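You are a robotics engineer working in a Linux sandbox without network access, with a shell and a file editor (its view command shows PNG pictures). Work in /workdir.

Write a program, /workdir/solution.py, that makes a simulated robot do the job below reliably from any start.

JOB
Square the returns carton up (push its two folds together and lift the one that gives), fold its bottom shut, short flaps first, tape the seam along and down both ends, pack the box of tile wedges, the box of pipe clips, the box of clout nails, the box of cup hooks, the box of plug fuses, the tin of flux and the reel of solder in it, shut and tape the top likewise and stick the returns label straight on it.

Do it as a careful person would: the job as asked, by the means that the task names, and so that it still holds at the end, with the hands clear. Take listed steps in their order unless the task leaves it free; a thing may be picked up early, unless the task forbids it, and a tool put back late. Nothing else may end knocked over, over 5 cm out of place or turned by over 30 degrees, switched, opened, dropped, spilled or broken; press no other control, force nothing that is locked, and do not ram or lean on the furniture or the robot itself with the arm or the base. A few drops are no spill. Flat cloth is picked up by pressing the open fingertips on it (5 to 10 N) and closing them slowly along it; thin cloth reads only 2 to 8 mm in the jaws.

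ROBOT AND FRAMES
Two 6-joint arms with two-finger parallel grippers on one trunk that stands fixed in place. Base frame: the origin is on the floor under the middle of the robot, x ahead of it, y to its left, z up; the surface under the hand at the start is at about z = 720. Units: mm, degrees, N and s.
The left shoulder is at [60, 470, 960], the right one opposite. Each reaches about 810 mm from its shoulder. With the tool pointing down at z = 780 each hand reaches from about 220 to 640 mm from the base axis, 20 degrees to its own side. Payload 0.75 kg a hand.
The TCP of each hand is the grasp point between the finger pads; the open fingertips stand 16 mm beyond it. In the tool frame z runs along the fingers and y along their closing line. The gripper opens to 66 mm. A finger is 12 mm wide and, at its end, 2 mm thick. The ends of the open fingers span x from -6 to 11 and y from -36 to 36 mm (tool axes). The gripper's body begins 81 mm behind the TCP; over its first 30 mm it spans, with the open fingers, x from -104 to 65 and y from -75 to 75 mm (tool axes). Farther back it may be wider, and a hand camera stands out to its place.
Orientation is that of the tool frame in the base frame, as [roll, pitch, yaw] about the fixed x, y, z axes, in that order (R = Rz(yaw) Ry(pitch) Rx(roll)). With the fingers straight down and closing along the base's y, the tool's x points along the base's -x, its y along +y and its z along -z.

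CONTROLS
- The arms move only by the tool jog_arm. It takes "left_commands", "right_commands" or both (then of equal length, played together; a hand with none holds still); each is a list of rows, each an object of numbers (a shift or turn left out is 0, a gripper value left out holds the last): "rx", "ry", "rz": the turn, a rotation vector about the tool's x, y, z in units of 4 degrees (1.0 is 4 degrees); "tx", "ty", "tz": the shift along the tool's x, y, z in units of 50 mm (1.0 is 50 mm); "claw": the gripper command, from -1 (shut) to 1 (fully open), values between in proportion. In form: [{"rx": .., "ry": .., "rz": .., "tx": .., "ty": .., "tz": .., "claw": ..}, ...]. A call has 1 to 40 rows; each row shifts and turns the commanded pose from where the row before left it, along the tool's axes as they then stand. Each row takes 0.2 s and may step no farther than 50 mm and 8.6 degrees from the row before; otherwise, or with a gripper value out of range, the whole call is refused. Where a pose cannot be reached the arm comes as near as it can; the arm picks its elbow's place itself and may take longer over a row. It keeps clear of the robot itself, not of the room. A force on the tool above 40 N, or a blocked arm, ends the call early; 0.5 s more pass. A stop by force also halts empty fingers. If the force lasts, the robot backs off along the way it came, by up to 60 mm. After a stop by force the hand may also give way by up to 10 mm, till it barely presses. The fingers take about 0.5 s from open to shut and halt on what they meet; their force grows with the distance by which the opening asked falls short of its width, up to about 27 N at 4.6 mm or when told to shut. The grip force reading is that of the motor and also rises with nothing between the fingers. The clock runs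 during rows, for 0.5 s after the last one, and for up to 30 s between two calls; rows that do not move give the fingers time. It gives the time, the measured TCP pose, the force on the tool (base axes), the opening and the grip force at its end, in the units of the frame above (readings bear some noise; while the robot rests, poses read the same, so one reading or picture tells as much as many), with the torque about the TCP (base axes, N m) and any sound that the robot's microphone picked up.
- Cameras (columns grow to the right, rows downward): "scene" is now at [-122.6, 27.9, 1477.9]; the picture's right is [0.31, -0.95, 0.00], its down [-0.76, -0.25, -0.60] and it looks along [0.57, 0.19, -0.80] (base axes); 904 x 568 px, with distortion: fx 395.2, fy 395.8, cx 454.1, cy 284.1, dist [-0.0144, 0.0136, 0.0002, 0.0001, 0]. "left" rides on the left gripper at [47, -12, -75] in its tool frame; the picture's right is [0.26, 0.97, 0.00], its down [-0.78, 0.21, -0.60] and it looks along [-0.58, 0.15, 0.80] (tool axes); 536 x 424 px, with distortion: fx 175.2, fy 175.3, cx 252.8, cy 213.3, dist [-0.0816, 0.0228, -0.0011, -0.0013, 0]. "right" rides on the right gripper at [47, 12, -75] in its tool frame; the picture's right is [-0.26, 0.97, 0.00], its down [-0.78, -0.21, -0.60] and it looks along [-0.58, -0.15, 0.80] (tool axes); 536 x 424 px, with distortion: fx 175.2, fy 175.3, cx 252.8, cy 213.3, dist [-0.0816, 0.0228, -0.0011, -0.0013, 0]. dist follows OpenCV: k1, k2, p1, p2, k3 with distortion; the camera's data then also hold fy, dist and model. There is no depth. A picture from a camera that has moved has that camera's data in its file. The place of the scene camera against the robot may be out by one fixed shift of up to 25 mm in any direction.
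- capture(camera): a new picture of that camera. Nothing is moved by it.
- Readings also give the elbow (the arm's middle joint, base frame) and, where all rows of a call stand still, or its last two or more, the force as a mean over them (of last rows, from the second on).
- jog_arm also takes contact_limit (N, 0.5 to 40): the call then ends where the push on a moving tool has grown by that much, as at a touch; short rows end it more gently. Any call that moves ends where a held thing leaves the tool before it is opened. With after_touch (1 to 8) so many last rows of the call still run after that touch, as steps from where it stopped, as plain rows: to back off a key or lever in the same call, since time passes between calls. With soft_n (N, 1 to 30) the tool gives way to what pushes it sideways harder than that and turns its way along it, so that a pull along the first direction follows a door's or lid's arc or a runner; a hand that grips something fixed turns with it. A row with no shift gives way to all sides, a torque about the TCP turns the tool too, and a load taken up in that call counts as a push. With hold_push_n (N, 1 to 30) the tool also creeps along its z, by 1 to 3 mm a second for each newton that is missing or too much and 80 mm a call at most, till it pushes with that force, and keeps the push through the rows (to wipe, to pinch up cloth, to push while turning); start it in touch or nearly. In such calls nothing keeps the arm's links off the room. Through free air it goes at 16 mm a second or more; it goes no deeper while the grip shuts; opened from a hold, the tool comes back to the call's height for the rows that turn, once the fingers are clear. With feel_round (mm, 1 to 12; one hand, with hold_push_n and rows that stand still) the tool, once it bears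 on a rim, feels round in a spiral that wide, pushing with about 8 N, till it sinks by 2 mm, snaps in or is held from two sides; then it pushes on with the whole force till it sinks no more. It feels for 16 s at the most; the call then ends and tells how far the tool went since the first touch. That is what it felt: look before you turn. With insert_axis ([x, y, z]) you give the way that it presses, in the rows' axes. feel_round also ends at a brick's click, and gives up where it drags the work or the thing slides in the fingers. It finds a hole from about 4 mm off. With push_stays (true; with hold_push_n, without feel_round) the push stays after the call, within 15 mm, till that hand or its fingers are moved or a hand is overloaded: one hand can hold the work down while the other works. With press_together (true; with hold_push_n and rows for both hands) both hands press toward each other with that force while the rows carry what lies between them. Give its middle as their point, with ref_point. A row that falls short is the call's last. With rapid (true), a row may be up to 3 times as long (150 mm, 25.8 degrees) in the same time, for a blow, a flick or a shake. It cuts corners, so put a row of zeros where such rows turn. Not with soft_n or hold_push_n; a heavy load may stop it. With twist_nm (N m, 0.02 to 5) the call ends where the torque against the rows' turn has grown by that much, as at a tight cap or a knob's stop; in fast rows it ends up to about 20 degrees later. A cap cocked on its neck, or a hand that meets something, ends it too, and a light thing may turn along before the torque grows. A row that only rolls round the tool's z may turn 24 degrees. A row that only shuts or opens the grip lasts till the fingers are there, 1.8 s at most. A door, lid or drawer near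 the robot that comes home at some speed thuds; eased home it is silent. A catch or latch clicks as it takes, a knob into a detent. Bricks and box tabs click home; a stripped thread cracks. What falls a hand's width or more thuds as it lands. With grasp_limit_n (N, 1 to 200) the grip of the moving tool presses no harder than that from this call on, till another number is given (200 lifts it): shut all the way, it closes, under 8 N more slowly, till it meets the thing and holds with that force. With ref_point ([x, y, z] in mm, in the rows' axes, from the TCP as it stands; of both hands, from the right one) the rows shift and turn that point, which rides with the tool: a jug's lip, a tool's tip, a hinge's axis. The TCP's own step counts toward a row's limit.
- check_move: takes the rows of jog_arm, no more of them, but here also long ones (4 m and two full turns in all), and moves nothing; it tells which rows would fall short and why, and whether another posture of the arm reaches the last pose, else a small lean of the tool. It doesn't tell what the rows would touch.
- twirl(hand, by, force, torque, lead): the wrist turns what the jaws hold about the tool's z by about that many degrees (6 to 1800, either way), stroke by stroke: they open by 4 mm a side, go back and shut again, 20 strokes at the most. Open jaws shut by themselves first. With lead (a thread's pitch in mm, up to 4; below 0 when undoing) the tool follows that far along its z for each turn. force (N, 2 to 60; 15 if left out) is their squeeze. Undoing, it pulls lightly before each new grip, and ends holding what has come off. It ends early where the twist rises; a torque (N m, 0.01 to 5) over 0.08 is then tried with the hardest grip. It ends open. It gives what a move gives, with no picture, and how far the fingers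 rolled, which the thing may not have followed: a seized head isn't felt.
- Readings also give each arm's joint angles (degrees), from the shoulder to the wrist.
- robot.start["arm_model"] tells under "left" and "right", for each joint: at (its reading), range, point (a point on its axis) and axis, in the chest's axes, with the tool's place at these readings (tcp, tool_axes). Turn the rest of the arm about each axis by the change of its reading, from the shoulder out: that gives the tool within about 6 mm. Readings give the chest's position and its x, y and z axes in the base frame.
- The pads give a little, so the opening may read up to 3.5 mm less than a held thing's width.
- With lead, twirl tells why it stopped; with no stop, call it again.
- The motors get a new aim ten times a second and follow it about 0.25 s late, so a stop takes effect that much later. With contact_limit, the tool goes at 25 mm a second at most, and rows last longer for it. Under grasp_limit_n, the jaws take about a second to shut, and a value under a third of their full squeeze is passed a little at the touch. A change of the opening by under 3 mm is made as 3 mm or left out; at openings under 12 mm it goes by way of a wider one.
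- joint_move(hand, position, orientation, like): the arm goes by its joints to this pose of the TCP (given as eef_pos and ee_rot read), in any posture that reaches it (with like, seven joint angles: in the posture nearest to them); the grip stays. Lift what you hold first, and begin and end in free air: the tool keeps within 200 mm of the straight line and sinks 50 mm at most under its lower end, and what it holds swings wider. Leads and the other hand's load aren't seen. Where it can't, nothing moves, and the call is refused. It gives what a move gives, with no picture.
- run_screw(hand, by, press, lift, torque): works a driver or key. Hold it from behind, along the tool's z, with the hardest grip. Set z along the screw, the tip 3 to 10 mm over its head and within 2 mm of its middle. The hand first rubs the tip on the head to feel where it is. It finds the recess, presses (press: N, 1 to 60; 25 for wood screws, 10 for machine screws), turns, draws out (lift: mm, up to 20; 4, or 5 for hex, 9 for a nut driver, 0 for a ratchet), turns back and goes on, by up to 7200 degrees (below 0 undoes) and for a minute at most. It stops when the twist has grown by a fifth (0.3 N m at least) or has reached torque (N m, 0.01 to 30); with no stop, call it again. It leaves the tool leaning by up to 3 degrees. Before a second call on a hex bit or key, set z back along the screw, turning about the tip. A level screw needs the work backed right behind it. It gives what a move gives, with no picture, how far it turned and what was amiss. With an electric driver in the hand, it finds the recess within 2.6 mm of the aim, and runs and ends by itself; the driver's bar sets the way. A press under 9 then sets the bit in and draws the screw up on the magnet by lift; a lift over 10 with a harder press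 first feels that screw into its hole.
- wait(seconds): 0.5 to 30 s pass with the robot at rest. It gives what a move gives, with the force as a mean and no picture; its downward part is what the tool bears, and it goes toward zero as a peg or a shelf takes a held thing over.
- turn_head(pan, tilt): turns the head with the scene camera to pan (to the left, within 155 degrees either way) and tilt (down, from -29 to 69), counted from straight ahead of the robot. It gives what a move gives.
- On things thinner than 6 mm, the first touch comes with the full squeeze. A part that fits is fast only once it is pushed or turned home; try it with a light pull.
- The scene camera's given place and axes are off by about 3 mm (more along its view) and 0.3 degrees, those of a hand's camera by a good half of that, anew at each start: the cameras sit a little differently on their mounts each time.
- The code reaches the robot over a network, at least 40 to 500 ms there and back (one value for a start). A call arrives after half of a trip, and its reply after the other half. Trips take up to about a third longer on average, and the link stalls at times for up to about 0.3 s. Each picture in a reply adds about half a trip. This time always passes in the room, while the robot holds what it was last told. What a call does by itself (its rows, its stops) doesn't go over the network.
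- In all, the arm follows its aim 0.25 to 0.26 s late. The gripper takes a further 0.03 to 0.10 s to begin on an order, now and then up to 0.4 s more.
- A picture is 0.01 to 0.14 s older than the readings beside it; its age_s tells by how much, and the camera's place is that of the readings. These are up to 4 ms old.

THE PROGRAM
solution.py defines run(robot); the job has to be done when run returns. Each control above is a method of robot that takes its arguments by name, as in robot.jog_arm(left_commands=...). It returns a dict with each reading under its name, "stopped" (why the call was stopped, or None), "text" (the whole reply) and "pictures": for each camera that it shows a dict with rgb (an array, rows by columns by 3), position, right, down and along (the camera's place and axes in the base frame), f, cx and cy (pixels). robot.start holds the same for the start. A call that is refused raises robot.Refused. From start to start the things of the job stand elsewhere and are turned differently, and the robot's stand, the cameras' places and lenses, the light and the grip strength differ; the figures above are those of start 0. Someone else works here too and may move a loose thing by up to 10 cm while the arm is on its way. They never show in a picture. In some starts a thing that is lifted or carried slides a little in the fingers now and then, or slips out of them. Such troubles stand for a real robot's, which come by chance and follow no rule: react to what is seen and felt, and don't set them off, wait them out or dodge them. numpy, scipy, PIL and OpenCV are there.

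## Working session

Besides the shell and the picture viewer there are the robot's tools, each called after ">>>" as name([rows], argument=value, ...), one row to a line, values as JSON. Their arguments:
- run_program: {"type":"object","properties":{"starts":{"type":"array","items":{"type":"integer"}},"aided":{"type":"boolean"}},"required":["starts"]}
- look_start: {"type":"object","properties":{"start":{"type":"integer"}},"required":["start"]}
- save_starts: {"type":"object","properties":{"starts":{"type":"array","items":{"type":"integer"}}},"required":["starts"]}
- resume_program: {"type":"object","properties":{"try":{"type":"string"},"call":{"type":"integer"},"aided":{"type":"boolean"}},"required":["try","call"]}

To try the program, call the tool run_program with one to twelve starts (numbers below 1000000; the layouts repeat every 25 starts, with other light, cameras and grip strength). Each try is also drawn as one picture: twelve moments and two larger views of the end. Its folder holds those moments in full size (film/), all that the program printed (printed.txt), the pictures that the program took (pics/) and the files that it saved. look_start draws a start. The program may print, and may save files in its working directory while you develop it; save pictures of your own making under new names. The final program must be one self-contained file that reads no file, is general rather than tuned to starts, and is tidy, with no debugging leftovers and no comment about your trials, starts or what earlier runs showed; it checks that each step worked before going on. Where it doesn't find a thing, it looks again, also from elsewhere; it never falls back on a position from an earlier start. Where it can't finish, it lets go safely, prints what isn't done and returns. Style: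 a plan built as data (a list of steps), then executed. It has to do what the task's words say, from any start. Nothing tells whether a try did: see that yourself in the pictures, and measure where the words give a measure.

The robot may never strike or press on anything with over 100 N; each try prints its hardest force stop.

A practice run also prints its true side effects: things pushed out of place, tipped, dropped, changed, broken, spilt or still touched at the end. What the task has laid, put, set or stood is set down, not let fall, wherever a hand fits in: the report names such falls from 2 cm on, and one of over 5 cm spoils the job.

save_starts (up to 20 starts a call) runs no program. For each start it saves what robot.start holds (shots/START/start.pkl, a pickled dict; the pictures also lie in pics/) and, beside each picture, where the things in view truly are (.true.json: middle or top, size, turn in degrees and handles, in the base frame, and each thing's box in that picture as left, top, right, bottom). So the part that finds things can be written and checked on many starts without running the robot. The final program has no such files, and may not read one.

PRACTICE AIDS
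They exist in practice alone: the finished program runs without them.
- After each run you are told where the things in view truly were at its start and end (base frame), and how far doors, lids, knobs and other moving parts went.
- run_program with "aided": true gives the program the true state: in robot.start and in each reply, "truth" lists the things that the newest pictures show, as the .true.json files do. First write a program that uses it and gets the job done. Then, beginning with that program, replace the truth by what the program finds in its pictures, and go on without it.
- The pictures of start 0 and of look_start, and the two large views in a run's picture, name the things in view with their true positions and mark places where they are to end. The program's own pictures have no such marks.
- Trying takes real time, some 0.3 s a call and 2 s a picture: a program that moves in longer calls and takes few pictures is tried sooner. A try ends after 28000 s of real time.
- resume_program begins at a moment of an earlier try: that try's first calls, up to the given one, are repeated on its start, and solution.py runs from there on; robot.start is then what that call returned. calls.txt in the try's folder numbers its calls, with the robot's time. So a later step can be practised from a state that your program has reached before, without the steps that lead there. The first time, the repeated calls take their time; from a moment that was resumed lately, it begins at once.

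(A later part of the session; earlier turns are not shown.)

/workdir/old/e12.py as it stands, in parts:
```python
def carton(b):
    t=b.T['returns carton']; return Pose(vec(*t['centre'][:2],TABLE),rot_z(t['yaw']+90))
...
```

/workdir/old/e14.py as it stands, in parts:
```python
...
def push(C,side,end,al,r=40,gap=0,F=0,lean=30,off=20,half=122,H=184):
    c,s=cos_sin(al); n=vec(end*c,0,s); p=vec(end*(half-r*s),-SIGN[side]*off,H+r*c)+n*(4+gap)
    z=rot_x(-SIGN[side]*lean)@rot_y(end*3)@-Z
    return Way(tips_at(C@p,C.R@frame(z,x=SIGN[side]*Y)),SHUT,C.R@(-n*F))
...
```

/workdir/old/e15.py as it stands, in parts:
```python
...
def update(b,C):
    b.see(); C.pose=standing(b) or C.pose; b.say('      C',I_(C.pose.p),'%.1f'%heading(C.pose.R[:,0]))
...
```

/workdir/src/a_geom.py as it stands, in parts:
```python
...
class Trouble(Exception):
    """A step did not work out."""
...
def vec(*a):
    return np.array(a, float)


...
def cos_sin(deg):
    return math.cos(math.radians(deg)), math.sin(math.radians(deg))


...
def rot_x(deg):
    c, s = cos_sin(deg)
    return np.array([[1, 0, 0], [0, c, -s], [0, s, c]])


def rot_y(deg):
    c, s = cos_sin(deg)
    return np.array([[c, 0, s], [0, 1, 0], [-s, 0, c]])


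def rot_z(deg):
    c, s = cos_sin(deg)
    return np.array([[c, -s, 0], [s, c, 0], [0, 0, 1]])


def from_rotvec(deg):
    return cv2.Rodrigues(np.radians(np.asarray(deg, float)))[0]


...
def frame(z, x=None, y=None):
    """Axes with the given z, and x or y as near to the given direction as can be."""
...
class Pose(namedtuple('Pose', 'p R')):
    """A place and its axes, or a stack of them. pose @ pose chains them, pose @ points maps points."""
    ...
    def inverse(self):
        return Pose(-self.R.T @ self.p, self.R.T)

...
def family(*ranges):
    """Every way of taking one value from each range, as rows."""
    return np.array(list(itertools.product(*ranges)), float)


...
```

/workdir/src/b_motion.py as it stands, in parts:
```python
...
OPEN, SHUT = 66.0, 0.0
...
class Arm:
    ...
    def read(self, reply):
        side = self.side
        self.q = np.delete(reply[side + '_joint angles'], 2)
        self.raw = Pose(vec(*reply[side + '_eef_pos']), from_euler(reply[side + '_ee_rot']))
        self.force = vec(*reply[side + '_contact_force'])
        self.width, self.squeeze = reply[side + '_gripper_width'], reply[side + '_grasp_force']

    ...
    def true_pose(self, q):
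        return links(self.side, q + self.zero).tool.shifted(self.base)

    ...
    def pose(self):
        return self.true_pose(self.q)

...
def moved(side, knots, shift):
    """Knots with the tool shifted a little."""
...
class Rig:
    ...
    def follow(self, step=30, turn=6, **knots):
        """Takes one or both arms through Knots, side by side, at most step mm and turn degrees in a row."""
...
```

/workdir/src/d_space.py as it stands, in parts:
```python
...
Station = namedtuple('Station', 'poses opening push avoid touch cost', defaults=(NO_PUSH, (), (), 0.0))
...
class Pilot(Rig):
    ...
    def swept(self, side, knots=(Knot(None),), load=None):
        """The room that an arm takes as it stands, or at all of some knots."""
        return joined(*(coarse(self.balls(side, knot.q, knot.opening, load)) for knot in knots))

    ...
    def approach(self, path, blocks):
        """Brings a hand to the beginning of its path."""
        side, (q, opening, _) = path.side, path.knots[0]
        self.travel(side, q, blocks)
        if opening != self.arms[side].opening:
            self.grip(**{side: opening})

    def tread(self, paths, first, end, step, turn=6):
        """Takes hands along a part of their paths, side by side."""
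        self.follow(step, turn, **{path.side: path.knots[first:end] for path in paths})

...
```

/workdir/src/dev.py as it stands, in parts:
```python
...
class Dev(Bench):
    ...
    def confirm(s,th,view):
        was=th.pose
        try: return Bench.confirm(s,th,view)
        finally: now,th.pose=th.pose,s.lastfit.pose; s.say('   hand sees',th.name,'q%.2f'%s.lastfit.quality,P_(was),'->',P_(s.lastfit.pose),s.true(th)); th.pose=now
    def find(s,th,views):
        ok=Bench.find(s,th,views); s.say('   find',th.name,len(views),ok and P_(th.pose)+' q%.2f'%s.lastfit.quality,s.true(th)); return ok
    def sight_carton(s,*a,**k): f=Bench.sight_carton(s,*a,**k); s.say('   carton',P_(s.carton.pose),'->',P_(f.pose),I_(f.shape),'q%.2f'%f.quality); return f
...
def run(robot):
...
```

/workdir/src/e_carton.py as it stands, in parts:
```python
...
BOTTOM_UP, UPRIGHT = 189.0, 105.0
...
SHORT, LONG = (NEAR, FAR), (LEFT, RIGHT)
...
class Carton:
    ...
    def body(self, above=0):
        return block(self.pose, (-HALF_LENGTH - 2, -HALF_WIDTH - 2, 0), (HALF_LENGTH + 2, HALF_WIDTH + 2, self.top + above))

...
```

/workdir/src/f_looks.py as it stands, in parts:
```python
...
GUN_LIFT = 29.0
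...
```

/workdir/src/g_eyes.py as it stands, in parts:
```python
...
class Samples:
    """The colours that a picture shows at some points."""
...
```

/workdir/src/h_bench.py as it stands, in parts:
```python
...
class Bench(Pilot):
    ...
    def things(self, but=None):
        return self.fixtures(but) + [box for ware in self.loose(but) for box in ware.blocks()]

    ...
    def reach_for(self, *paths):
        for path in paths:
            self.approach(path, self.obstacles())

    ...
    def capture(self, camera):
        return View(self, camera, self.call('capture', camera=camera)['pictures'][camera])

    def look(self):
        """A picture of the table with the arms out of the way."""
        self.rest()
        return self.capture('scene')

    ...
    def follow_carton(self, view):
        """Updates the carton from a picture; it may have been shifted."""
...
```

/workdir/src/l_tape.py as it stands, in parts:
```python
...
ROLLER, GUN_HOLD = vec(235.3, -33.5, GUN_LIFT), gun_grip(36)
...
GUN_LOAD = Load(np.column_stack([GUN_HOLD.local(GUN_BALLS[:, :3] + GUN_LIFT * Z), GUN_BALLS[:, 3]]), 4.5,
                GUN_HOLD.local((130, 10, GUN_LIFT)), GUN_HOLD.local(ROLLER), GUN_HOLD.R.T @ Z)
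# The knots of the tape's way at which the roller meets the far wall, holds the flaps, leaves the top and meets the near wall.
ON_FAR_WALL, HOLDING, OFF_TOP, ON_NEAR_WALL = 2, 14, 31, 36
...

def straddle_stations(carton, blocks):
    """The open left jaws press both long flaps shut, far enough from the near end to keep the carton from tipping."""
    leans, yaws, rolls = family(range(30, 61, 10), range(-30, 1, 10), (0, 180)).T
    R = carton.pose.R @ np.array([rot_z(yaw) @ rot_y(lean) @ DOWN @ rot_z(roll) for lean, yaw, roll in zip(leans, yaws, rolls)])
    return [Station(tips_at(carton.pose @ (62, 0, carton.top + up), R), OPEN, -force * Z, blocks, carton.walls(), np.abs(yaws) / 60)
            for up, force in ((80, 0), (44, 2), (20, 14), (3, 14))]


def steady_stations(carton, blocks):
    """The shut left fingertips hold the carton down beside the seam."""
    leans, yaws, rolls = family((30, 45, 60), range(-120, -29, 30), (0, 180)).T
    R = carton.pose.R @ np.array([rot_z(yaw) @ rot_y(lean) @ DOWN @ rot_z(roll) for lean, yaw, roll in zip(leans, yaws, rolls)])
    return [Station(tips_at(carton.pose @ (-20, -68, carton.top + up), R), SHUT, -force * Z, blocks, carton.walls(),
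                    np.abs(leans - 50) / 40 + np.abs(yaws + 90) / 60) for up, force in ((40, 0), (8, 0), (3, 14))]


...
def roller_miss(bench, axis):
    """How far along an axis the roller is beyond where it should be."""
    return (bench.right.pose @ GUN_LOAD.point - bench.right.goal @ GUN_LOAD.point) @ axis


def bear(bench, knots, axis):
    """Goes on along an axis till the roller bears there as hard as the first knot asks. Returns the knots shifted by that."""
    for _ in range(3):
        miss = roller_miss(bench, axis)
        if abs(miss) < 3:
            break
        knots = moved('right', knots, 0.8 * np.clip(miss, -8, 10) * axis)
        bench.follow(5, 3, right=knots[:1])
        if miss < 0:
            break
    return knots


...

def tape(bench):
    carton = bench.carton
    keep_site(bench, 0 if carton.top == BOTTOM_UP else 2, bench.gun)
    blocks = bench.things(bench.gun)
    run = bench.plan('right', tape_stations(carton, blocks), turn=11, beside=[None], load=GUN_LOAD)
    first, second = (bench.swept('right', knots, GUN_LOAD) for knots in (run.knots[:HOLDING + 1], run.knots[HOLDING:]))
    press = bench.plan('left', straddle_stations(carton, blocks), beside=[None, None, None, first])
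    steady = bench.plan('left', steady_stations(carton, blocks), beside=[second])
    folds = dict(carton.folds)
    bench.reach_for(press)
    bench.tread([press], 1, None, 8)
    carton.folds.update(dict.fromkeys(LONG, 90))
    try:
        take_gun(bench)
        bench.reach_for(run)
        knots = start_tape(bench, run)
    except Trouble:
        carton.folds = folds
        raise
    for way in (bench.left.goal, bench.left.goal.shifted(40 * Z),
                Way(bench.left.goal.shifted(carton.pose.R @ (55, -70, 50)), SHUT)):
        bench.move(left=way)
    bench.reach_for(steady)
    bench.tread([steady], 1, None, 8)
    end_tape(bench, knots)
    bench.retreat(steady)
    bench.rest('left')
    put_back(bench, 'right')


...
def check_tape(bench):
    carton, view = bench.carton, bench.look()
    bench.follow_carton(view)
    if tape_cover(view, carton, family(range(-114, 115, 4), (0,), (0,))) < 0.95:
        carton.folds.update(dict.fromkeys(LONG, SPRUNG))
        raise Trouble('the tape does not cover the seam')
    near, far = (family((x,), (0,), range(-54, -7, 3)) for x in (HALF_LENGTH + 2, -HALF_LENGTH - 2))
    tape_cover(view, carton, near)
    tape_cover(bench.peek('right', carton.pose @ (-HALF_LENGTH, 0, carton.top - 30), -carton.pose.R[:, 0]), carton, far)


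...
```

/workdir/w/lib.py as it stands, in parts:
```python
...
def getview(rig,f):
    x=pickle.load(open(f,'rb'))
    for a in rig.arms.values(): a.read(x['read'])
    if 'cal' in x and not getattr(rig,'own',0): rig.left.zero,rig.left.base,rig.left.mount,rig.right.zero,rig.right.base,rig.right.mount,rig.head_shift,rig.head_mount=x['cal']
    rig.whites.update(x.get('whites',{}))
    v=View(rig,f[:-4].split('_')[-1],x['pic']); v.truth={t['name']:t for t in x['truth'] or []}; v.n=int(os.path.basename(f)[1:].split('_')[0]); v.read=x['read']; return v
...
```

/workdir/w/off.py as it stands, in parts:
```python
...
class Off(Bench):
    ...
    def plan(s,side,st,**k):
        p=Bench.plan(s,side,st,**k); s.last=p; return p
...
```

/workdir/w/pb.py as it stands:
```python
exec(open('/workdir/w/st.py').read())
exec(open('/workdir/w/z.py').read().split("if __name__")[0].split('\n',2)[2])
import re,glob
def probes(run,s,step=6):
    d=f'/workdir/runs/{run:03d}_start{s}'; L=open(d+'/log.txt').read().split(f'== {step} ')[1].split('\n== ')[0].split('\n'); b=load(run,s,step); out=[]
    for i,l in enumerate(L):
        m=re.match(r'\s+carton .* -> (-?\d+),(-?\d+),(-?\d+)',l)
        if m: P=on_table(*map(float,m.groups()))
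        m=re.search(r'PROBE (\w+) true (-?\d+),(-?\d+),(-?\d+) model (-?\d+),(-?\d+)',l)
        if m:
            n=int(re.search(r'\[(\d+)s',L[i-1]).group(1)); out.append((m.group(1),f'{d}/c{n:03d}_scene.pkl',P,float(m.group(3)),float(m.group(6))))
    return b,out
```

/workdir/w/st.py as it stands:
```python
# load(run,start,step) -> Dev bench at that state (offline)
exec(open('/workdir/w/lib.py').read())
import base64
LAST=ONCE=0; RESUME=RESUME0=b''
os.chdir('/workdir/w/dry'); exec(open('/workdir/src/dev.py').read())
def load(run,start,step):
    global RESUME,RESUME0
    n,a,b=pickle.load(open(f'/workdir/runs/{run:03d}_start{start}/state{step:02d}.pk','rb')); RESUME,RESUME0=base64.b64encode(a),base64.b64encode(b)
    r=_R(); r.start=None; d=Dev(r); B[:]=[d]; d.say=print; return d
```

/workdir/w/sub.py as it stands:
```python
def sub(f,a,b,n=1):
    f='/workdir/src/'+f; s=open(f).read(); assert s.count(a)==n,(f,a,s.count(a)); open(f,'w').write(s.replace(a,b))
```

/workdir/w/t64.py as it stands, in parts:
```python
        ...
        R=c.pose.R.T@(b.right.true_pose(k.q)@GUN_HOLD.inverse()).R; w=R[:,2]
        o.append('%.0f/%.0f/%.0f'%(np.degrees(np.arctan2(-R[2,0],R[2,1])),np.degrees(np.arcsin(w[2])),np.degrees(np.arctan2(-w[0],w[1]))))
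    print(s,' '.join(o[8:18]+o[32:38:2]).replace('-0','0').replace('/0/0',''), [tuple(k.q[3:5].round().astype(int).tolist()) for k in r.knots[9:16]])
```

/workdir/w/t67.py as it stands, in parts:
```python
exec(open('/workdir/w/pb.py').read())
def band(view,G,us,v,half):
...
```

View /workdir/w/m.jpg

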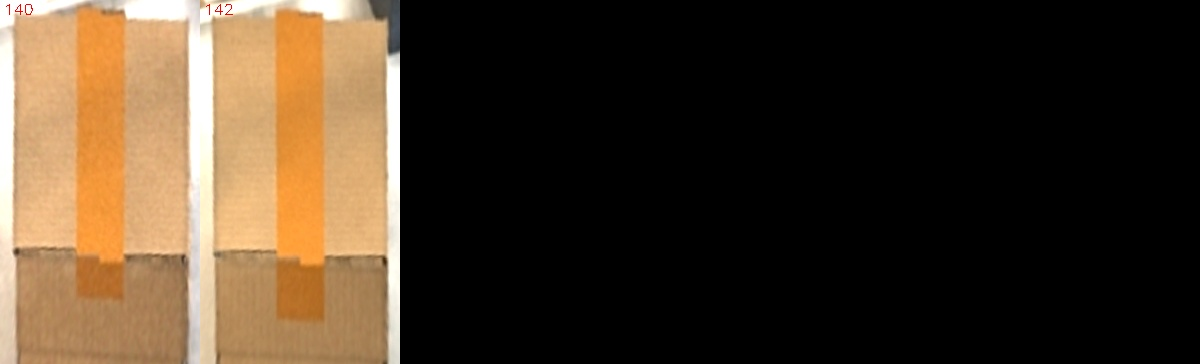

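```bash
cd /workdir; cp src/l_tape.py old/l_tape_ctx16.py; grep -n "def look\b" -A12 src/h_bench.py; python3 - <<'Q'
exec(open('/workdir/w/sub.py').read())
s=open('src/l_tape.py').read()
a=s.index("# The knots of the tape's way"); b=s.index("def straddle_stations")
s=s[:a]+'''# The knots of the tape's way at which the roller meets the far wall, holds the flaps and meets the near wall.
ON_FAR_WALL, HOLDING, ON_NEAR_WALL = 2, 22, 44


def roller_station(carton, blocks, x, z, slopes, like=None, push=(0, 0), facing=(0, 0), sway=(0,)):
    """The gun with its roller on the seam's line, z above the top, and its nose down by one of some slopes.

    The roller is cocked against the way that the card faces, so that the push holds the handle against the hand."""
    slopes, rolls, yaws = family(slopes, sway, sway).T
    cock = from_rotvec(6 * vec(facing[1], 0, -facing[0]))
    R = cock @ np.array([rot_z(yaw) @ rot_x(roll) @ rot_y(-slope) @ frame(Y, x=-X) for slope, roll, yaw in zip(slopes, rolls, yaws)])
    cost = (np.abs(rolls) + np.abs(yaws)) / 6 + (np.abs(slopes - like) / 20 if like else 0)
    return Station(carton.pose @ Pose(vec(x, 0, carton.top + z) - R @ ROLLER, R) @ GUN_HOLD, SHUT,
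                   carton.pose.R @ vec(push[0], 0, push[1]), blocks, [carton.body()], cost)


def tape_stations(carton, blocks):
    """Up the far wall, along the top, down the near wall, and there the blade tipped into the tape.

    The wrist has to pass its straight posture, which it does with the roller just off the top's far end."""
    at, steep, sloping, flat = partial(roller_station, carton, blocks), range(70, 96, 5), range(42, 83, 4), range(14, 71, 4)
    start, end = (46, 54) if carton.top == BOTTOM_UP else (43, 48)
    way = [at(-136 - gap, -start, steep[2:], 88, (force, 0)) for gap, force in ((25, 0), (8, 0), (0, 6))]
    way += [at(-136, -down, steep[2:], 85, (6, 0)) for down in (30, 15, 5)]
    way += [at(-124 - 12 * c, 12 * s, steep, 80, (3, -2 * s), (-c * s, s)) for c, s in map(cos_sin, (0, 30, 60, 90))]
    way += [at(-114, 12, steep, 75, (1.5, -5), (0, 1))] + [at(-114, 21, sloping, 55, sway=range(-8, 9, 4))] * 7
    way += [at(x, 12, sloping, 60, (1.5, -min(9, (x + 132) / 4.5)), (0, 1)) for x in range(-114, 127, 12)]
    way += [at(x, z, flat, like, push, cos_sin(facing)) for x, z, like, push, facing in (
        (136, 12, 50, (2, -4), 90), (148, 10, 40, (3, -1), 70), (150, 5, 30, (2, -1), 45), (150, -2, 16, (2, -2), 20),
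        (140, -8, 16, (0, -2), 0), (137, -13, 16, (-7, -2), 0), (137, -30, 16, (-7, -2), 0), (137, -end, 16, (-7, -2), 0),
        (137, -end, 26, (-7, -2), 0), (137, -end, 34, (-7, -2), 0))]
    for slope in (42, 50, 56, 61):
        c, s = cos_sin(slope)
        way.append(at(125 + max(12, 24.5 * s - 11 * c), -end, (slope,), None, (-5, 0), ((61 - slope) / 25, 0)))
    return way + [at(x, z, (58,)) for x, z in ((145, -end), (178, -end), (180, 40))]


'''+s[b:]
a=s.index("def bear("); b=s.index("def tape(bench)")
s=s[:a]+'''def gun_offset(view, arm):
    """How far to the side of where it should be the roller is, going by the roll in a picture of the upright gun."""
    offsets = np.arange(-50, 51)
    samples = Samples(view, arm.pose @ GUN_HOLD.inverse() @ family(offsets + GUN_LIFT, (-29,), range(115, 150, 2))[:, ::-1])
    tints = np.clip(samples.red - samples.blue, 0.5, 1.1).reshape(len(offsets), -1).mean(1)
    bands = np.convolve(tints, np.ones(49) / 49, 'same')
    if bands.max() < 0.95:
        raise Trouble('the tape gun does not sit in the hand as it should')
    return 1.3 * np.average(offsets, weights=np.maximum(bands - bands.max() + 0.04, 0))


def bear(bench, knots, axis):
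    """Goes on along an axis till the roller bears there as hard as the first knot asks. Returns the knots shifted by that."""
    for _ in range(3):
        miss = roller_miss(bench, axis)
        if abs(miss) < 3:
            break
        knots = moved('right', knots, 0.8 * np.clip(miss, -8, 10) * axis)
        bench.follow(5, 3, right=knots[:1])
        if miss < 0:
            break
    return knots


def start_tape(bench, run):
    """Lays the tape up the far wall and on to the top. Returns the rest of the way.

    The gun gives in the jaws, the more the weaker their grip, so the hand goes on till the tape is heard to take."""
    seam, across, _ = bench.carton.pose.R.T
    knots = moved('right', run.knots, -(gun_offset(bench.look(), bench.right) + roller_miss(bench, across)) * across)
    inward, shift, bench.heard = seam + 0.17 * Z, 0, ''
    bench.follow(5, 3, right=knots[1:ON_FAR_WALL + 1])
    while 'rip' not in bench.heard and shift < 110 - 2.5 * bench.right.squeeze:
        shift += 6
        bench.follow(5, 3, right=moved('right', [knots[ON_FAR_WALL]], shift * inward))
    shifts = [shift + more for more in (5, 9, 12, 12)] + [share * (shift + 12) for share in (0.9, 0.7, 0.5, 0.3, 0.15)]
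    climb = [moved('right', [knot], by * inward)[0] for knot, by in zip(knots[ON_FAR_WALL:], shifts)]
    bench.follow(5, 3, right=climb + knots[ON_FAR_WALL + len(climb):HOLDING + 1])
    if 'rip' not in bench.heard or roller_miss(bench, seam) < -12:
        raise Trouble('the tape has not come on to the top')
    return knots[HOLDING:]


def end_tape(bench, knots):
    """Lays the tape along the top and down the near wall, and cuts it."""
    seam, wall = bench.carton.pose.R[:, 0], ON_NEAR_WALL - HOLDING
    bench.follow(6, 3, right=knots[1:wall + 1])
    knots = bear(bench, knots[wall:], -seam)
    bench.follow(5, 3, right=knots[1:2])
    bench.follow(5, 3, right=bear(bench, knots[1:], -seam)[1:])


'''+s[b:]
open('src/l_tape.py','w').write(s)
sub('l_tape.py','''    except Trouble:
        carton.folds = folds
        raise
''','''    finally:
        carton.folds = folds
''')
sub('l_tape.py','''    bench.reach_for(steady)
    bench.tread([steady], 1, None, 8)
''','''    bench.approach(steady, [*blocks, carton.body()])
    bench.tread([steady], 1, None, 8)
''')
sub('l_tape.py','''    carton, view = bench.carton, bench.look()
    bench.follow_carton(view)
''','''    carton, view = bench.carton, bench.look()
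    carton.folds.update(dict.fromkeys(LONG, 90))
    bench.follow_carton(view)
''')
Q
cat src/e_carton.py | sed -n 20,58p; sed -n '/^class Bench/,/^def /p' src/h_bench.py
```

```text
87:    def look(self):
88-        """A picture of the table with the arms out of the way."""
89-        self.rest()
90-        return self.capture('scene')
91-
92-    def peek(self, side, point, toward=None):
93-        """A picture of a point from a hand camera near it, if need be from a given side of it."""
94-        poses = []
95-        for bearing, slope in family(range(0, 360, 30), (35, 55, 80)):
96-            back = rot_z(bearing) @ rot_y(-slope) @ X
97-            hidden = screens(self.carton.hull(), point + 230 * back, point + 25 * back)
98-            if back @ toward > 0.45 if toward is not None else not hidden:
99-                turns = [frame(-back, x=X + 0.01) @ rot_z(roll) @ rot_y(45) for roll in range(0, 360, 30)]
    def hull(self):
        c, s = cos_sin(self.angle)
        return block(self.pose, (-HALF_TUBE, -122 - 170 * max(c, 0), 0), (HALF_TUBE, 122 - 170 * min(c, 0), 10 + 168 * s))


class Carton:
    """The standing carton. Its pose lies on the table under its middle, with x along the seam and toward the robot.

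    An upper flap is named by the heading of its wall in those axes. Its fold is 0 upright and 90 shut."""

    def __init__(self, pose, top):
        self.pose, self.top = pose, top
        self.folds = dict.fromkeys(SHORT + LONG, 0.0)

    def hinge(self, flap):
        """Axes in the middle of a flap's crease: x outward, z up."""
        out, height = (HALF_LENGTH, self.top - 6) if flap in SHORT else (HALF_WIDTH, self.top - 2)
        return self.pose @ Pose(rot_z(flap) @ vec(out, 0, height), rot_z(flap))

    def flap(self, flap, fold):
        """Axes of a folded flap: x out of its outer face, z from the crease to its edge."""
        return self.hinge(flap) @ turned(rot_y(-fold))

    def flap_block(self, flap, fold=None):
        half = HALF_WIDTH - 4 if flap in SHORT else HALF_LENGTH - 1
        return block(self.flap(flap, self.folds[flap] if fold is None else fold), (-2, -half, 0), (2, half, FLAP))

    def walls(self):
        return [block(self.hinge(flap), (-2, -half, -self.top), (2, half, 0))
                for flaps, half in ((SHORT, HALF_WIDTH), (LONG, HALF_LENGTH)) for flap in flaps]

    def blocks(self, but=()):
        return self.walls() + [self.flap_block(flap) for flap in self.folds if flap not in but]

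    def body(self, above=0):
        return block(self.pose, (-HALF_LENGTH - 2, -HALF_WIDTH - 2, 0), (HALF_LENGTH + 2, HALF_WIDTH + 2, self.top + above))

    def hull(self):
        return self.body(max(FLAP * max(cos_sin(fold)[0], 0) for fold in self.folds.values()))
class Bench(Pilot):
    """The robot and what it has seen on its table."""

    def __init__(self, robot):
        super().__init__(robot)
        self.wares = [Ware(*row) for row in WARES]
        self.gun = Thing('tape gun', GUN_PARTS, [((-60, -12, 0), (80, 12, 45)), ((76, -30, 0), (188, 80, 56)),
                                                 ((180, -48, 0), (249, 10, 56))],
                         'right', ((140, -700), (640, -160)), range(-48, 49, 6))
        self.label = Thing('returns label', LABEL_PARTS, [((-57, -60, 0), (84, 60, LABEL_LIFT + 1))],
                           'right', ((400, -620), (820, -60)), range(-54, 55, 6))
        self.carton = self.reserved = self.gun_home = self.label_grip = None
        self.low, self.high = vec(175, -900), vec(700, 900)
        self.unexplored = [block(WORLD, (175, -900, TABLE), (900, 900, 815)), block(WORLD, (690, -600, TABLE), (900, 600, 1020))]
        self.leaflet = []

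    def loose(self, but=None):
        """The wares that lie on the table."""
        return [ware for ware in self.wares if ware.pose and ware.slot is None and ware is not but]

    def fixtures(self, but=None):
        known = [thing for thing in (self.gun, self.label) if thing.pose and thing is not but]
        return self.unexplored + self.leaflet + [box for thing in known for box in thing.blocks()]

    def things(self, but=None):
        return self.fixtures(but) + [box for ware in self.loose(but) for box in ware.blocks()]

    def obstacles(self, but=None):
        return self.things(but) + ([self.carton.hull()] if self.carton else [])

    def reach_for(self, *paths):
        for path in paths:
            self.approach(path, self.obstacles())

    def rest(self, *sides):
        for side in sides or SIDES:
            self.travel(side, REST, self.obstacles())
            if not self.arms[side].exact and not self.arms[side].load.weight:
                self.pin(side)

    def capture(self, camera):
        return View(self, camera, self.call('capture', camera=camera)['pictures'][camera])

    def look(self):
        """A picture of the table with the arms out of the way."""
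        self.rest()
        return self.capture('scene')

    def peek(self, side, point, toward=None):
        """A picture of a point from a hand camera near it, if need be from a given side of it."""
        poses = []
        for bearing, slope in family(range(0, 360, 30), (35, 55, 80)):
            back = rot_z(bearing) @ rot_y(-slope) @ X
            hidden = screens(self.carton.hull(), point + 230 * back, point + 25 * back)
            if back @ toward > 0.45 if toward is not None else not hidden:
                turns = [frame(-back, x=X + 0.01) @ rot_z(roll) @ rot_y(45) for roll in range(0, 360, 30)]
                poses += [Pose(point + 230 * back - R @ HAND_CAMERA, R) for R in turns]
        self.reach_for(self.plan(side, [Station(stack(poses), OPEN, NO_PUSH, self.obstacles() + [TOP])], want=30))
        return self.capture(side)

    def look_at(self, *spots):
        """Pictures of spots on the table, each from the nearer hand that can get there."""
        views = []
        for x, y in spots:
            for side in SIDES if y > 0 else SIDES[::-1]:
                with suppress(OutOfReach):
                    views.append(self.peek(side, vec(x, y, TABLE + 20)))
                    self.rest(side)
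                    break
        return views

    def sight(self, thing, views, pose=None, slack=6, size=110):
        """How a thing suits the best of some pictures, near a pose or else near where it was last seen."""
        pose, views = pose or thing.pose, [view.behind(self.carton.hull()) for view in views]
        return fit(lambda: thing.parts, best_views(views, pose @ thing.middle, 4), pose, slack=slack, size=size, leash=30)

    def find(self, thing, views):
        """Searches some pictures for a thing, round its whereabouts if they are known. Tells whether it showed."""
        thing.lose()
        area = thing.area if thing.near is None else (thing.near[:2] - 135, thing.near[:2] + 135)
        views, taken, fits = [view.behind(self.carton.hull()) for view in views], self.obstacles()[len(self.unexplored):], []
        for pose in search(thing.parts, views, *area, thing.yaws, 20):
            if gap_to_blocks(Balls((pose @ thing.middle)[None], np.zeros(1)), taken) > 12:
                alone = self.sight(thing, views, pose, slack=12, size=70)
                patches, _ = patches_for(thing.setting, best_views(views, alone.pose.p, 9), alone.pose, 0, 70)
                amid = verdict(patches, thing.setting, alone.pose)
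                if amid.merit > 0.55 and all(f.seen > 0.45 and f.quality > POOR for f in (alone, amid)):
                    fits.append(amid)
        if fits:
            thing.pose = self.sight(thing, views, max(fits, key=lambda f: f.merit).pose, slack=4).pose
        return bool(fits)

    def find_again(self, thing, view):
        """Searches a picture for a thing and makes sure of it with a hand's camera. At last it searches the whole table."""
        spot = thing.pose @ thing.middle if self.find(thing, [view]) else thing.near
        if spot is not None and self.find(thing, [view, *self.look_at(spot[:2])]):
            return
        near, thing.near = thing.near, None
        if not self.find(thing, [view, *self.look_at(*ALL_OVER)]):
            thing.near = near
            raise Trouble(f'the {thing.name} is nowhere to be seen')

    def review(self, *things):
        """Looks whether the carton and some things, or else all unpacked wares, are still where they were."""
        view = self.look()
        self.follow_carton(view)
        things = things or [ware for ware in self.wares if ware.slot is None]
        for thing in things:
            seen = thing.pose and self.sight(thing, [view])
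            if seen and seen.seen > 0.6 and seen.quality < POOR:
                thing.lose()
            elif seen and seen.seen > 0.6 and norm(seen.pose.p - thing.pose.p) > 6:
                thing.pose = seen.pose
        for thing in things:
            if not thing.pose:
                self.find_again(thing, view)
        return view

    def confirm(self, thing, view):
        """The pose at which a picture from close by shows a thing. It has to be about the known one."""
        seen = self.sight(thing, [view], size=150)
        if seen.quality < POOR or norm(seen.pose.p - thing.pose.p) > 25:
            self.find(thing, [view])
            raise Trouble(f'the {thing.name} is not where it was')
        return seen.pose

    def sight_carton(self, view, pose=None, shape=()):
        """How the carton suits a picture. Where a shape tells the long flaps' folds, they are fitted too."""
        carton = self.carton
        if isinstance(carton, Tube):
            return fit(tube_parts, [view], pose or carton.pose, (carton.angle,), size=260)
        return fit(lambda *folds: carton_parts(carton.top, {**carton.folds, **dict(zip(LONG, folds))}), [view],
                   pose or carton.pose, shape, size=260)

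    def follow_carton(self, view):
        """Updates the carton from a picture; it may have been shifted."""
        carton = self.carton
        seen = self.sight_carton(view)
        if seen.quality < 0.72 or norm(seen.pose.p - carton.pose.p) > 20:
            tries = [self.sight_carton(view, carton.pose @ slid(*shift, 0)) for shift in family((-60, 60), (-60, 60))]
            seen = max([seen, *tries], key=lambda f: f.weight)
        if seen.quality < 0.6:
            raise Trouble('the carton does not look as it should')
        carton.pose = seen.pose
        if isinstance(carton, Tube):
            carton.angle = max(abs(seen.shape[0]), 2)


# ---------------------------------------------------------------- getting ready

SURVEY = np.array([[25, -10, 145, 70, 45, 15], [-5, -15, 150, 100, 30, -110], [55, 25, 120, 75, -65, -45],
                   [30, -10, 130, 160, 35, 40], [35, 40, 55, 165, -85, 150], [20, 0, 100, 50, 55, 140],
                   [70, 10, 125, -80, 80, 120], [65, 10, 130, -80, 40, 0], [70, 20, 115, -60, 95, -40],
                   [40, 15, 60, -5, 95, 10], [10, 45, 70, 85, 90, -30], [5, -5, 110, -50, 35, -60]], float)


def survey(bench):
```

```bash
cd /workdir; python3 - <<'Q'
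exec(open('/workdir/w/sub.py').read())
sub('l_tape.py',"gun_offset(bench.look(), bench.right)","gun_offset(bench.capture('scene'), bench.right)")
sub('l_tape.py',"for up, force in ((40, 0), (8, 0), (3, 14))]","for up, force in ((65, 0), (8, 0), (3, 14))]")
Q
cat > w/t68.py <<'Q'
exec(open('/workdir/w/pb.py').read())
for run,s in ((103,142),(103,147),(103,140),(103,146)):
    b,ps=probes(run,s)
    for tag,f,P,y,m in ps:
        if tag!='first': continue
        v=getview(b,f); b.right.q=v.joints['right']; print('%d:%.1f'%(y-m,gun_offset(v,b.right)),end=' ')
print()
for run,s,step in ((101,142,6),(101,143,17),(101,141,6),(101,141,17),(101,140,17)):
    b=load(run,int(s),step); c=b.carton; t0=time.time()
    r=b.plan('right',tape_stations(c,b.things(b.gun)),turn=11,beside=[None],load=GUN_LOAD); o=[]
    for k in r.knots:
        R=c.pose.R.T@(b.right.true_pose(k.q)@GUN_HOLD.inverse()).R; w=R[:,2]
        o.append('%.0f/%.0f/%.0f'%(np.degrees(np.arctan2(-R[2,0],R[2,1])),np.degrees(np.arcsin(w[2])),np.degrees(np.arctan2(-w[0],w[1]))))
    print(s,'%.1fs room %.0f'%(time.time()-t0,r.room),' '.join(o[8:24]+o[30:31]+o[38:46]).replace('-0','0').replace('/0/0',''), [tuple(k.q[3:5].round().astype(int).tolist()) for k in r.knots[10:23]],r.knots[44].q.round())
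    blocks=b.things(b.gun); first, second = (b.swept('right', knots, GUN_LOAD) for knots in (r.knots[:HOLDING + 1], r.knots[HOLDING:]))
    b.plan('left', straddle_stations(c, blocks), beside=[None, None, None, first]); b.plan('left', steady_stations(c, blocks), beside=[second])
Q
export OMP_NUM_THREADS=1 OPENBLAS_NUM_THREADS=1; python3 w/t68.py
```

```text
7:8.5 -5:-0.4 9:7.2 7:4.8 -1:-0.1 1:4.6 2:3.0 7:6.9 
142 0.2s room 10 80/5/3 80/6/0 70/6/0 62 58 58 58 50/-4/4 42/-4/0 42 42/6/0 46/6/0 50/6/0 54/6/0 54/6/0 58/6/0 58/6/0 58/6/0 50/6/0 42/6/-2 34/4/-4 26/2/-6 18/0/-6 18/0/-6 18/0/-6 [(16, 40), (18, 25), (10, 20), (10, 20), (10, 20), (37, 7), (68, -11), (101, -12), (125, -17), (139, -19), (151, -21), (160, -24), (156, -24)] [111.  27. 100.  85. -73.  52.]
143 0.2s room 9 80/5/3 80/6/0 75/6/0 70 62/0/4 54/-4/0 50 54 54 54 50/6/0 54/6/0 58/6/0 58/6/0 58/6/0 58/6/0 58/6/0 58/6/0 50/6/0 42/6/-2 34/4/-4 26/2/-6 22/0/-6 22/0/-6 26/0/-6 [(24, 30), (31, 18), (28, 11), (67, -9), (91, -13), (109, -9), (109, -9), (109, -9), (122, -16), (136, -16), (150, -17), (146, -18), (143, -18)] [ 98.  46.  79.  97. -71.  49.]
141 0.2s room 43 80/5/3 80/6/0 70/6/0 62 62 62 54/-4/4 46/-8/0 42/-4/0 42 42/6/0 46/6/0 50/6/0 50/6/0 54/6/0 54/6/0 58/6/0 58/6/0 50/6/0 42/6/-2 34/4/-4 26/2/-6 18/0/-6 18/0/-6 18/0/-6 [(20, 44), (20, 27), (20, 27), (20, 27), (34, 14), (65, -6), (87, -10), (115, -12), (135, -18), (147, -20), (157, -22), (154, -23), (163, -25)] [100.  31.  93.  93. -70.  44.]
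141 0.2s room 9 80/5/3 80/6/0 80/6/0 74 66/-4/4 58/-4/0 54 54 54 54 50/6/0 54/6/0 58/6/0 58/6/0 58/6/0 58/6/0 58/6/0 58/6/0 50/6/0 42/6/-2 34/4/-4 26/2/-6 22/0/-6 22/0/-6 26/0/-6 [(29, 37), (36, 24), (62, 14), (94, -2), (116, -8), (116, -8), (116, -8), (116, -8), (126, -15), (140, -16), (153, -17), (150, -17), (146, -18)] [ 97.  46.  79.  96. -70.  48.]
140 0.3s room 9 80/5/3 80/6/0 75/6/0 70 66/0/4 58/-4/0 54 54 54 54 50/6/0 54/6/0 58/6/0 58/6/0 58/6/0 58/6/0 58/6/0 58/6/0 50/6/0 42/6/-2 34/4/-4 26/2/-6 22/0/-6 22/0/-6 26/0/-6 [(23, 26), (30, 14), (37, 12), (70, -7), (106, -12), (106, -12), (106, -12), (106, -12), (120, -19), (135, -19), (149, -20), (145, -21), (142, -22)] [ 99.  45.  79.  94. -75.  48.]
```

```bash
cd /workdir; cat src/i_wares.py
```

```text
# ---------------------------------------------------------------- handling the wares

LEANS = range(-10, 46, 5)
PLUMB = frame(-Z, x=X)
FLOOR = 2 * BOARD
RISE = Z + 0.35 * X  # up from the table, and clear of the robot's slab
Grasp = namedtuple('Grasp', 'cost side take give')
Slot = namedtuple('Slot', 'enter x y z')
Held = namedtuple('Held', 'thing tool home width')


def ground(box, margin):
    """Balls that cover the table under a block and a margin round it."""
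    ticks = [np.linspace(-half, half, 2 + int(half / 12)) for half in box.half]
    points = np.unique(np.round((box.pose @ family(*ticks))[:, :2] / 12), axis=0) * 12
    return Balls(np.column_stack([points, np.full(len(points), TABLE + 18)]), np.full(len(points), margin + 6.0))


def room_of(bench, *paths):
    """The room near the table that the arms take on some paths."""
    centres, radii = joined(*(bench.swept(path.side, path.knots) for path in paths))
    low = centres[:, 2] - radii < TABLE + 50
    return Balls(centres[low], radii[low] + 8)


def lies_in(room, ware, pose=None):
    return len(room.radii) > 0 and gap_to_blocks(room, ware.blocks(pose)) < 0


def tips_on(ware, point, R):
    """Tool poses with the fingertips on a point of a ware's axis.

    On a round ware leaning fingers go on beyond it, to meet its rim at the widest; else it would slip out ahead."""
    beyond = ware.round * (ware.size[2] - 5 - ware.grip)
    return tips_at(point + beyond * (Z - R[..., 2] / R[..., 2:, 2]), R)


def table_stations(ware, pose, blocks):
    """The way down to a ware on the table, for each lean of the hand and each way of turning it."""
    ways = family(LEANS, range(0, 360, 15), (0,)) if ware.round else family(LEANS, (0, 180), range(-16, 17, 8))
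    R = np.array([pose.R @ rot_z(yaw) @ rot_x(tilt) @ rot_y(lean) @ PLUMB for lean, yaw, tilt in ways])
    grip, cost = pose @ (0, 0, ware.grip) + np.abs(ways[:, 2:]) / 4 * Z, np.abs(ways) @ (0.01, 0, 0.1)
    return [Station(tips_on(ware, grip + up * Z, R), ware.opening, NO_PUSH, blocks, (), cost) for up in (90, 45, 20, 0)]


def slot_stations(ware, carton, slot):
    """The way down into a slot of the carton, along it and a little up again."""
    leans, tilts, yaws = family(LEANS, range(-24, 25, 4), range(-20, 21, 10) if ware.round else (-4, 0, 4)).T
    R = np.array([carton.pose.R @ rot_z(yaw) @ rot_x(tilt) @ rot_y(lean) @ PLUMB for lean, tilt, yaw in zip(leans, tilts, yaws)])
    tilts = np.radians(np.abs(tilts))
    grip = (ware.grip * np.cos(tilts) + ware.size[1] / 2 * np.sin(tilts))[:, None] * Z
    way = [(slot.enter, z) for z in (205, 150, 100, slot.z + 30, slot.z + 5)] + [(slot.x, slot.z + up) for up in (4, 0, 28)]
    return [Station(tips_on(ware, carton.pose @ (x, slot.y, z) + grip, R), ware.size[1] + 6, NO_PUSH, carton.blocks(), (),
                    tilts + np.abs(yaws) / 100) for x, z in way]


def free_slots(bench, ware):
    """Where a ware may go: two rows of two boxes, pushed to the far end, and on them the small box and the round things.

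    That leaves the near end free for bending its flap in."""
    number, before = bench.wares.index(ware), [w for w in bench.wares if w.slot]
    rows = [row for row in (1, -1) if number not in (1, 3, 6) or not bench.wares[number - 1].slot
            or bench.wares[number - 1].slot.y * row < 0]
    if number < 4:
        return [Slot(*((-45, -55), (32, 9))[number // 2], 38 * row, FLOOR) for row in rows]
    below = {row: [w.size[2] for w in before[:4] if w.slot.y * row > 0] or [34, 32] for row in rows}
    if number == 4:
        return [Slot(-40, -55, 32 * row, FLOOR + below[row][0]) for row in rows]
    return [Slot(0, 0, 32 * row, FLOOR + below[row][-1] + 2) for row in rows]


class Choices:
    """Stations with their cost for one hand, by the hand's lean."""

    def __init__(self, bench, side, stations):
        self.side, self.stations = side, stations
        self.rates = bench.rate(side, stations).reshape(len(LEANS), -1)
        self.best = self.rates.min(1)

    def at(self, lean):
        return picked(self.stations, [lean * self.rates.shape[1] + self.rates[lean].argmin()])

    def to(self, give):
        """The best grasp that serves both these stations and others."""
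        lean = (self.best + give.best).argmin()
        return Grasp(self.best[lean] + give.best[lean], self.side, self.at(lean), give.at(lean))


class Packing:
    """The ways of putting a ware into the carton from places on the table."""

    def __init__(self, bench, ware, carton):
        self.bench, self.ware, self.blocks = bench, ware, bench.things(ware) + [carton.body(FLAP)]
        self.gives = [(slot, Choices(bench, side, slot_stations(ware, carton, slot)))
                      for side in SIDES for slot in free_slots(bench, ware)]

    def takes(self, pose):
        return {side: Choices(self.bench, side, table_stations(self.ware, pose, self.blocks)) for side in SIDES}

    def best(self, pose):
        """The best grasp from a pose, and its slot."""
        takes = self.takes(pose)
        return min(((takes[give.side].to(give), slot) for slot, give in self.gives), key=lambda pair: pair[0].cost)


def parking_places(bench, ware, side, room):
    """Poses on the known table that are clear of some room and of other things, the handiest first."""
    spots = family(*(np.arange(a + 28, b - 27, 18) for a, b in zip(bench.low, bench.high)), (TABLE + 18,))
    out = np.linalg.norm(spots[:, :2] - SHOULDER[side][:2], axis=1)
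    spots, out = spots[out < 700], out[out < 700]
    poses, outline = [], family((-1, 0, 1), (-1, 1), (0,)) * (ware.size / 2 - 10) + (ware.size[2] - 28) * Z
    for turn in (0,) if ware.round else (0, 30, -30, 60, -60, 90):
        R = np.array([rot_z(heading(spot - SHOULDER[side]) + turn) for spot in spots])
        balls = Balls(spots[:, None] + outline @ R.swapaxes(1, 2), np.full(len(outline), 10.0))
        gap = gap_to_blocks(balls, [*bench.obstacles(ware), block(WORLD, (0, -900, 0), (200, 900, 900))])
        inside = (distance.cdist(balls.centres.reshape(-1, 3), room.centres) < room.radii + 18).any(1)
        free = (gap > 24) & ~inside.reshape(len(spots), -1).any(1)
        worth = np.abs(out - 420) / 3 - np.minimum(gap, 40) + abs(turn) / 3 - spots[:, 1] * SIGN[side] / 8
        poses += [(w, Pose(spot - 18 * Z, axes)) for w, spot, axes in zip(worth[free], spots[free], R[free])]
    return [pose for _, pose in sorted(poses, key=lambda pair: pair[0])]


def park(bench, ware, packing, room):
    """Moves a ware out of some room, to a place from which it can be packed. Tells whether there was a way."""
    blocks, found = bench.obstacles(ware), []
    for side in SIDES:
        take = Choices(bench, side, table_stations(ware, ware.pose, blocks))
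        if take.best.min() == math.inf:
            continue
        places = parking_places(bench, ware, side, room)
        for pose in places[:20] + places[20::max(1, len(places) // 40)]:
            grasp = take.to(Choices(bench, side, table_stations(ware, pose, blocks)))
            cost = grasp.cost < math.inf and grasp.cost + packing.best(pose)[0].cost
            if cost and cost < math.inf:
                found.append((cost + 0.05 * len(found), grasp, pose))
            if len(found) >= 6:
                break
        if found:
            _, grasp, pose = min(found, key=lambda row: row[0])
            convey(bench, ware, grasp, pose)
            bench.review()
            return True
    return False


def awkwardness(side, point):
    """How far a spot of the table lies beyond a hand's easy reach, or too close to the robot's slab."""
    return max(norm((point - SHOULDER[side])[:2]) - 540, 0) + 2 * max(270 - point[0], 0)


def drag(bench, ware, room):
    """Draws a ware to where it is easier to grip, with the fingertips pressed on it. Tells whether it could."""
    plans, radius, fixed = [], norm(ware.size[:2]) / 2 - 5, bench.fixtures() + [bench.carton.hull()]
    tightest = min(gap_to_blocks(Balls(ware.pose @ [(0, 0, 18)], vec(radius)), fixed), 0)
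    for side, bearing, length in itertools.product(SIDES, range(0, 360, 15), range(30, 151, 20)):
        shift = length * rot_z(bearing)[:, 0]
        end = ware.pose.shifted(shift)
        before, after = (awkwardness(side, pose.p) for pose in (ware.pose, end))
        lane = Balls(ware.pose @ (0, 0, 18) + np.linspace(0.2, 1, 9)[:, None] * shift, np.full(9, radius))
        on_top = np.all(end.p[:2] > bench.low + 25) and end.p[1] < bench.high[1] - 25
        if after + 25 < before < 220 and on_top and gap_to_blocks(lane, fixed) > tightest:
            blockers = [w for w in bench.loose(ware) if lies_in(lane, w)]
            cost = max(after, 40) + length / 5 + 150 * len(blockers) + 40 * lies_in(room, ware, end)
            plans.append((cost, side, shift, lane, blockers))
    for _, side, shift, lane, blockers in sorted(plans, key=lambda row: row[0])[:12]:
        ways = family(range(-30, 31, 15), range(10, 51, 5), (0, 90, 180, 270))
        R = np.array([rot_z(heading(SHOULDER[side] - ware.pose.p) + yaw) @ rot_y(lean) @ PLUMB @ rot_z(roll)
                      for yaw, lean, roll in ways])
        spot, press = ware.pose @ (0, 0, ware.size[2]), 2.5 * unit(shift) - 6 * Z
        way = [(50 * Z, NO_PUSH), (15 * Z, NO_PUSH), (3 * Z, -6 * Z), *((3 * Z + f * shift, press) for f in (0.3, 0.65, 1)),
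               (15 * Z + shift, NO_PUSH), (50 * Z + shift, NO_PUSH)]
        blocks, cost = bench.obstacles(ware), ways[:, 1] / 60 + ways[:, 2] % 180 / 300
        try:
            path = bench.plan(side, [Station(tips_at(spot + d, R), SHUT, push, blocks, (), cost) for d, push in way])
        except OutOfReach:
            continue
        if blockers:
            return clear(bench, joined(room, lane), blockers)
        bench.rest(other(side))
        bench.reach_for(path)
        bench.follow(7, **{side: path.knots[1:]})
        ware.pose, ware.near = None, ware.pose.p + shift / 2
        bench.review()
        return True
    return False


def clear(bench, room, wares):
    """Moves some wares to places outside some room. Tells whether it moved any."""
    upright = isinstance(bench.carton, Carton) and bench.carton.top == UPRIGHT
    site = bench.carton if upright else Carton(work_sites(bench)[1], UPRIGHT)
    room = joined(room, bench.reserved)
    for means in (lambda w: park(bench, w, Packing(bench, w, site), room), lambda w: drag(bench, w, room)):
        if any(means(ware) for ware in wares):
            return True
    return False


def make_room(bench, room, also=()):
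    """Clears some room of wares, and moves some others too if it can."""
    places = {ware: ware.pose.p for ware in also}
    for _ in range(16):
        wares = [ware for ware in bench.loose()
                 if lies_in(room, ware) or ware in places and norm(ware.pose.p - places[ware]) < 10]
        if not wares:
            return
        if not clear(bench, room, wares):
            break
    if any(lies_in(room, ware) for ware in wares):
        raise Trouble('a ware cannot be moved out of the way')


def with_room(bench, planner):
    """The paths that a planner finds among given blocks. Wares that leave it none are moved first."""
    try:
        return planner(bench.things())
    except OutOfReach:
        make_room(bench, room_of(bench, *planner(bench.fixtures())))
        return planner(bench.things())


def convey(bench, ware, grasp, place):
    """Picks a ware up and sets it down in a Slot or at a pose on the table."""
    side, arm, before = grasp.side, bench.arms[grasp.side], ware.pose
    release = len(grasp.give) - isinstance(place, Slot)
    bench.rest(other(side))
    bench.reach_for(bench.plan(side, grasp.take))
    ware.pose = bench.confirm(ware, bench.capture(side))
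    if ware.round:
        ware.pose = Pose(ware.pose.p, before.R)
    change = ware.pose @ before.inverse()
    down = bench.plan(side, [s._replace(poses=change @ s.poses, avoid=()) for s in grasp.take], stay=True).knots
    bench.follow(12, **{side: down})
    bench.grip(**{side: SHUT})
    if not -9 < arm.width - ware.size[1] < 4:
        ware.lose()
        raise Trouble(f'the grip has missed the {ware.name}')
    outline = ware.pose @ (family((-1, 0, 1), (-1, 1), (0, 2)) * (ware.size / 2 - 10) + 10 * Z)
    arm.load = Load(np.column_stack([arm.goal.local(outline), np.full(len(outline), 12)]), 1.5, TIP * Z, TIP * Z, None)
    arm.held, ware.pose = Held(ware, arm.goal, ware.pose, arm.width), None
    bench.follow(12, **{side: slack(down[-2::-1])})
    knots = slack(bench.plan(side, grasp.give, load=NO_LOAD).knots)
    bench.travel(side, knots[0].q, bench.obstacles())
    bench.follow(10, **{side: knots[1:release]})
    miss = arm.pose.p - arm.goal.p
    if arm.width < ware.size[1] - 9 or norm(miss) > 16:
        raise Trouble(f'the {ware.name} has not got to its place')
    ware.slot, ware.pose = (place, arm.held.home) if isinstance(place, Slot) else (None, place)
    arm.load, arm.held = NO_LOAD, None
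    bench.grip(**{side: ware.size[1] + 8})
    bench.follow(14, **{side: knots[release:] + knots[2::-1]})


def pack(bench, number):
    ware = bench.wares[number]
    if ware.slot:
        return
    keep_site(bench, 1)
    for _ in range(5):
        packing = Packing(bench, ware, bench.carton)
        grasp, slot = packing.best(ware.pose)
        if grasp.cost < 6:
            break
        if park(bench, ware, packing, bench.reserved) or grasp.cost == math.inf and free_up(bench, ware):
            continue
        break
    if grasp.cost == math.inf:
        raise Trouble(f'no hand can bring the {ware.name} into the carton')
    convey(bench, ware, grasp, slot)


def free_up(bench, ware):
    """Makes a ware easier to take, by moving its neighbours away or else drawing it nearer. Tells whether it could."""
    for side in SIDES:
        try:
            path = bench.plan(side, table_stations(ware, ware.pose, bench.fixtures() + [bench.carton.hull()]), beside=[None])
        except OutOfReach:
            continue
        room = room_of(bench, path)
        if clear(bench, room, [w for w in bench.loose(ware) if lies_in(room, w)]):
            return True
    return drag(bench, ware, bench.reserved)


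def check_packed(bench, number):
    """The ware was felt in the jaws down to its slot. It must also have left its place on the table."""
    ware = bench.wares[number]
    view = bench.review()
    seen = bench.sight(ware, [view])
    if seen.seen > 0.6 and seen.quality > 3 * POOR:
        ware.slot = None
        raise Trouble(f'the {ware.name} still lies on the table')


def swivelled(tool, shift, opening, blocks=()):
    """A shifted tool pose that may swivel a little, to keep the wrist off its straight posture."""
    yaws = vec(0, 3, -3, 6, -6)
    return Station(stack([Pose(tool.p + shift, rot_z(yaw) @ tool.R) for yaw in yaws]), opening, NO_PUSH, blocks, (), np.abs(yaws) / 5)


def put_back(bench, side):
    """Sets what a hand holds down where it belongs."""
    arm = bench.arms[side]
    thing, tool, home, width = arm.held
    opening = min(width + 28, OPEN)
    down = [swivelled(tool, up * RISE, SHUT) for up in (80, 55, 30, 15, 0)]
    away = [swivelled(tool, f * (65 * Z - 15 * tool.R[:, 2]), opening) for f in (0.25, 0.5, 0.75, 1)]
    path = bench.plan(side, down + away, load=NO_LOAD)
    bench.reach_for(path)
    bench.tread([path], 1, 5, 6)
    arm.load, arm.held, thing.pose = NO_LOAD, None, home
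    bench.tread([path], 4, 5, 6)
    bench.grip(**{side: opening})
    bench.tread([path], 5, None, 10)
```

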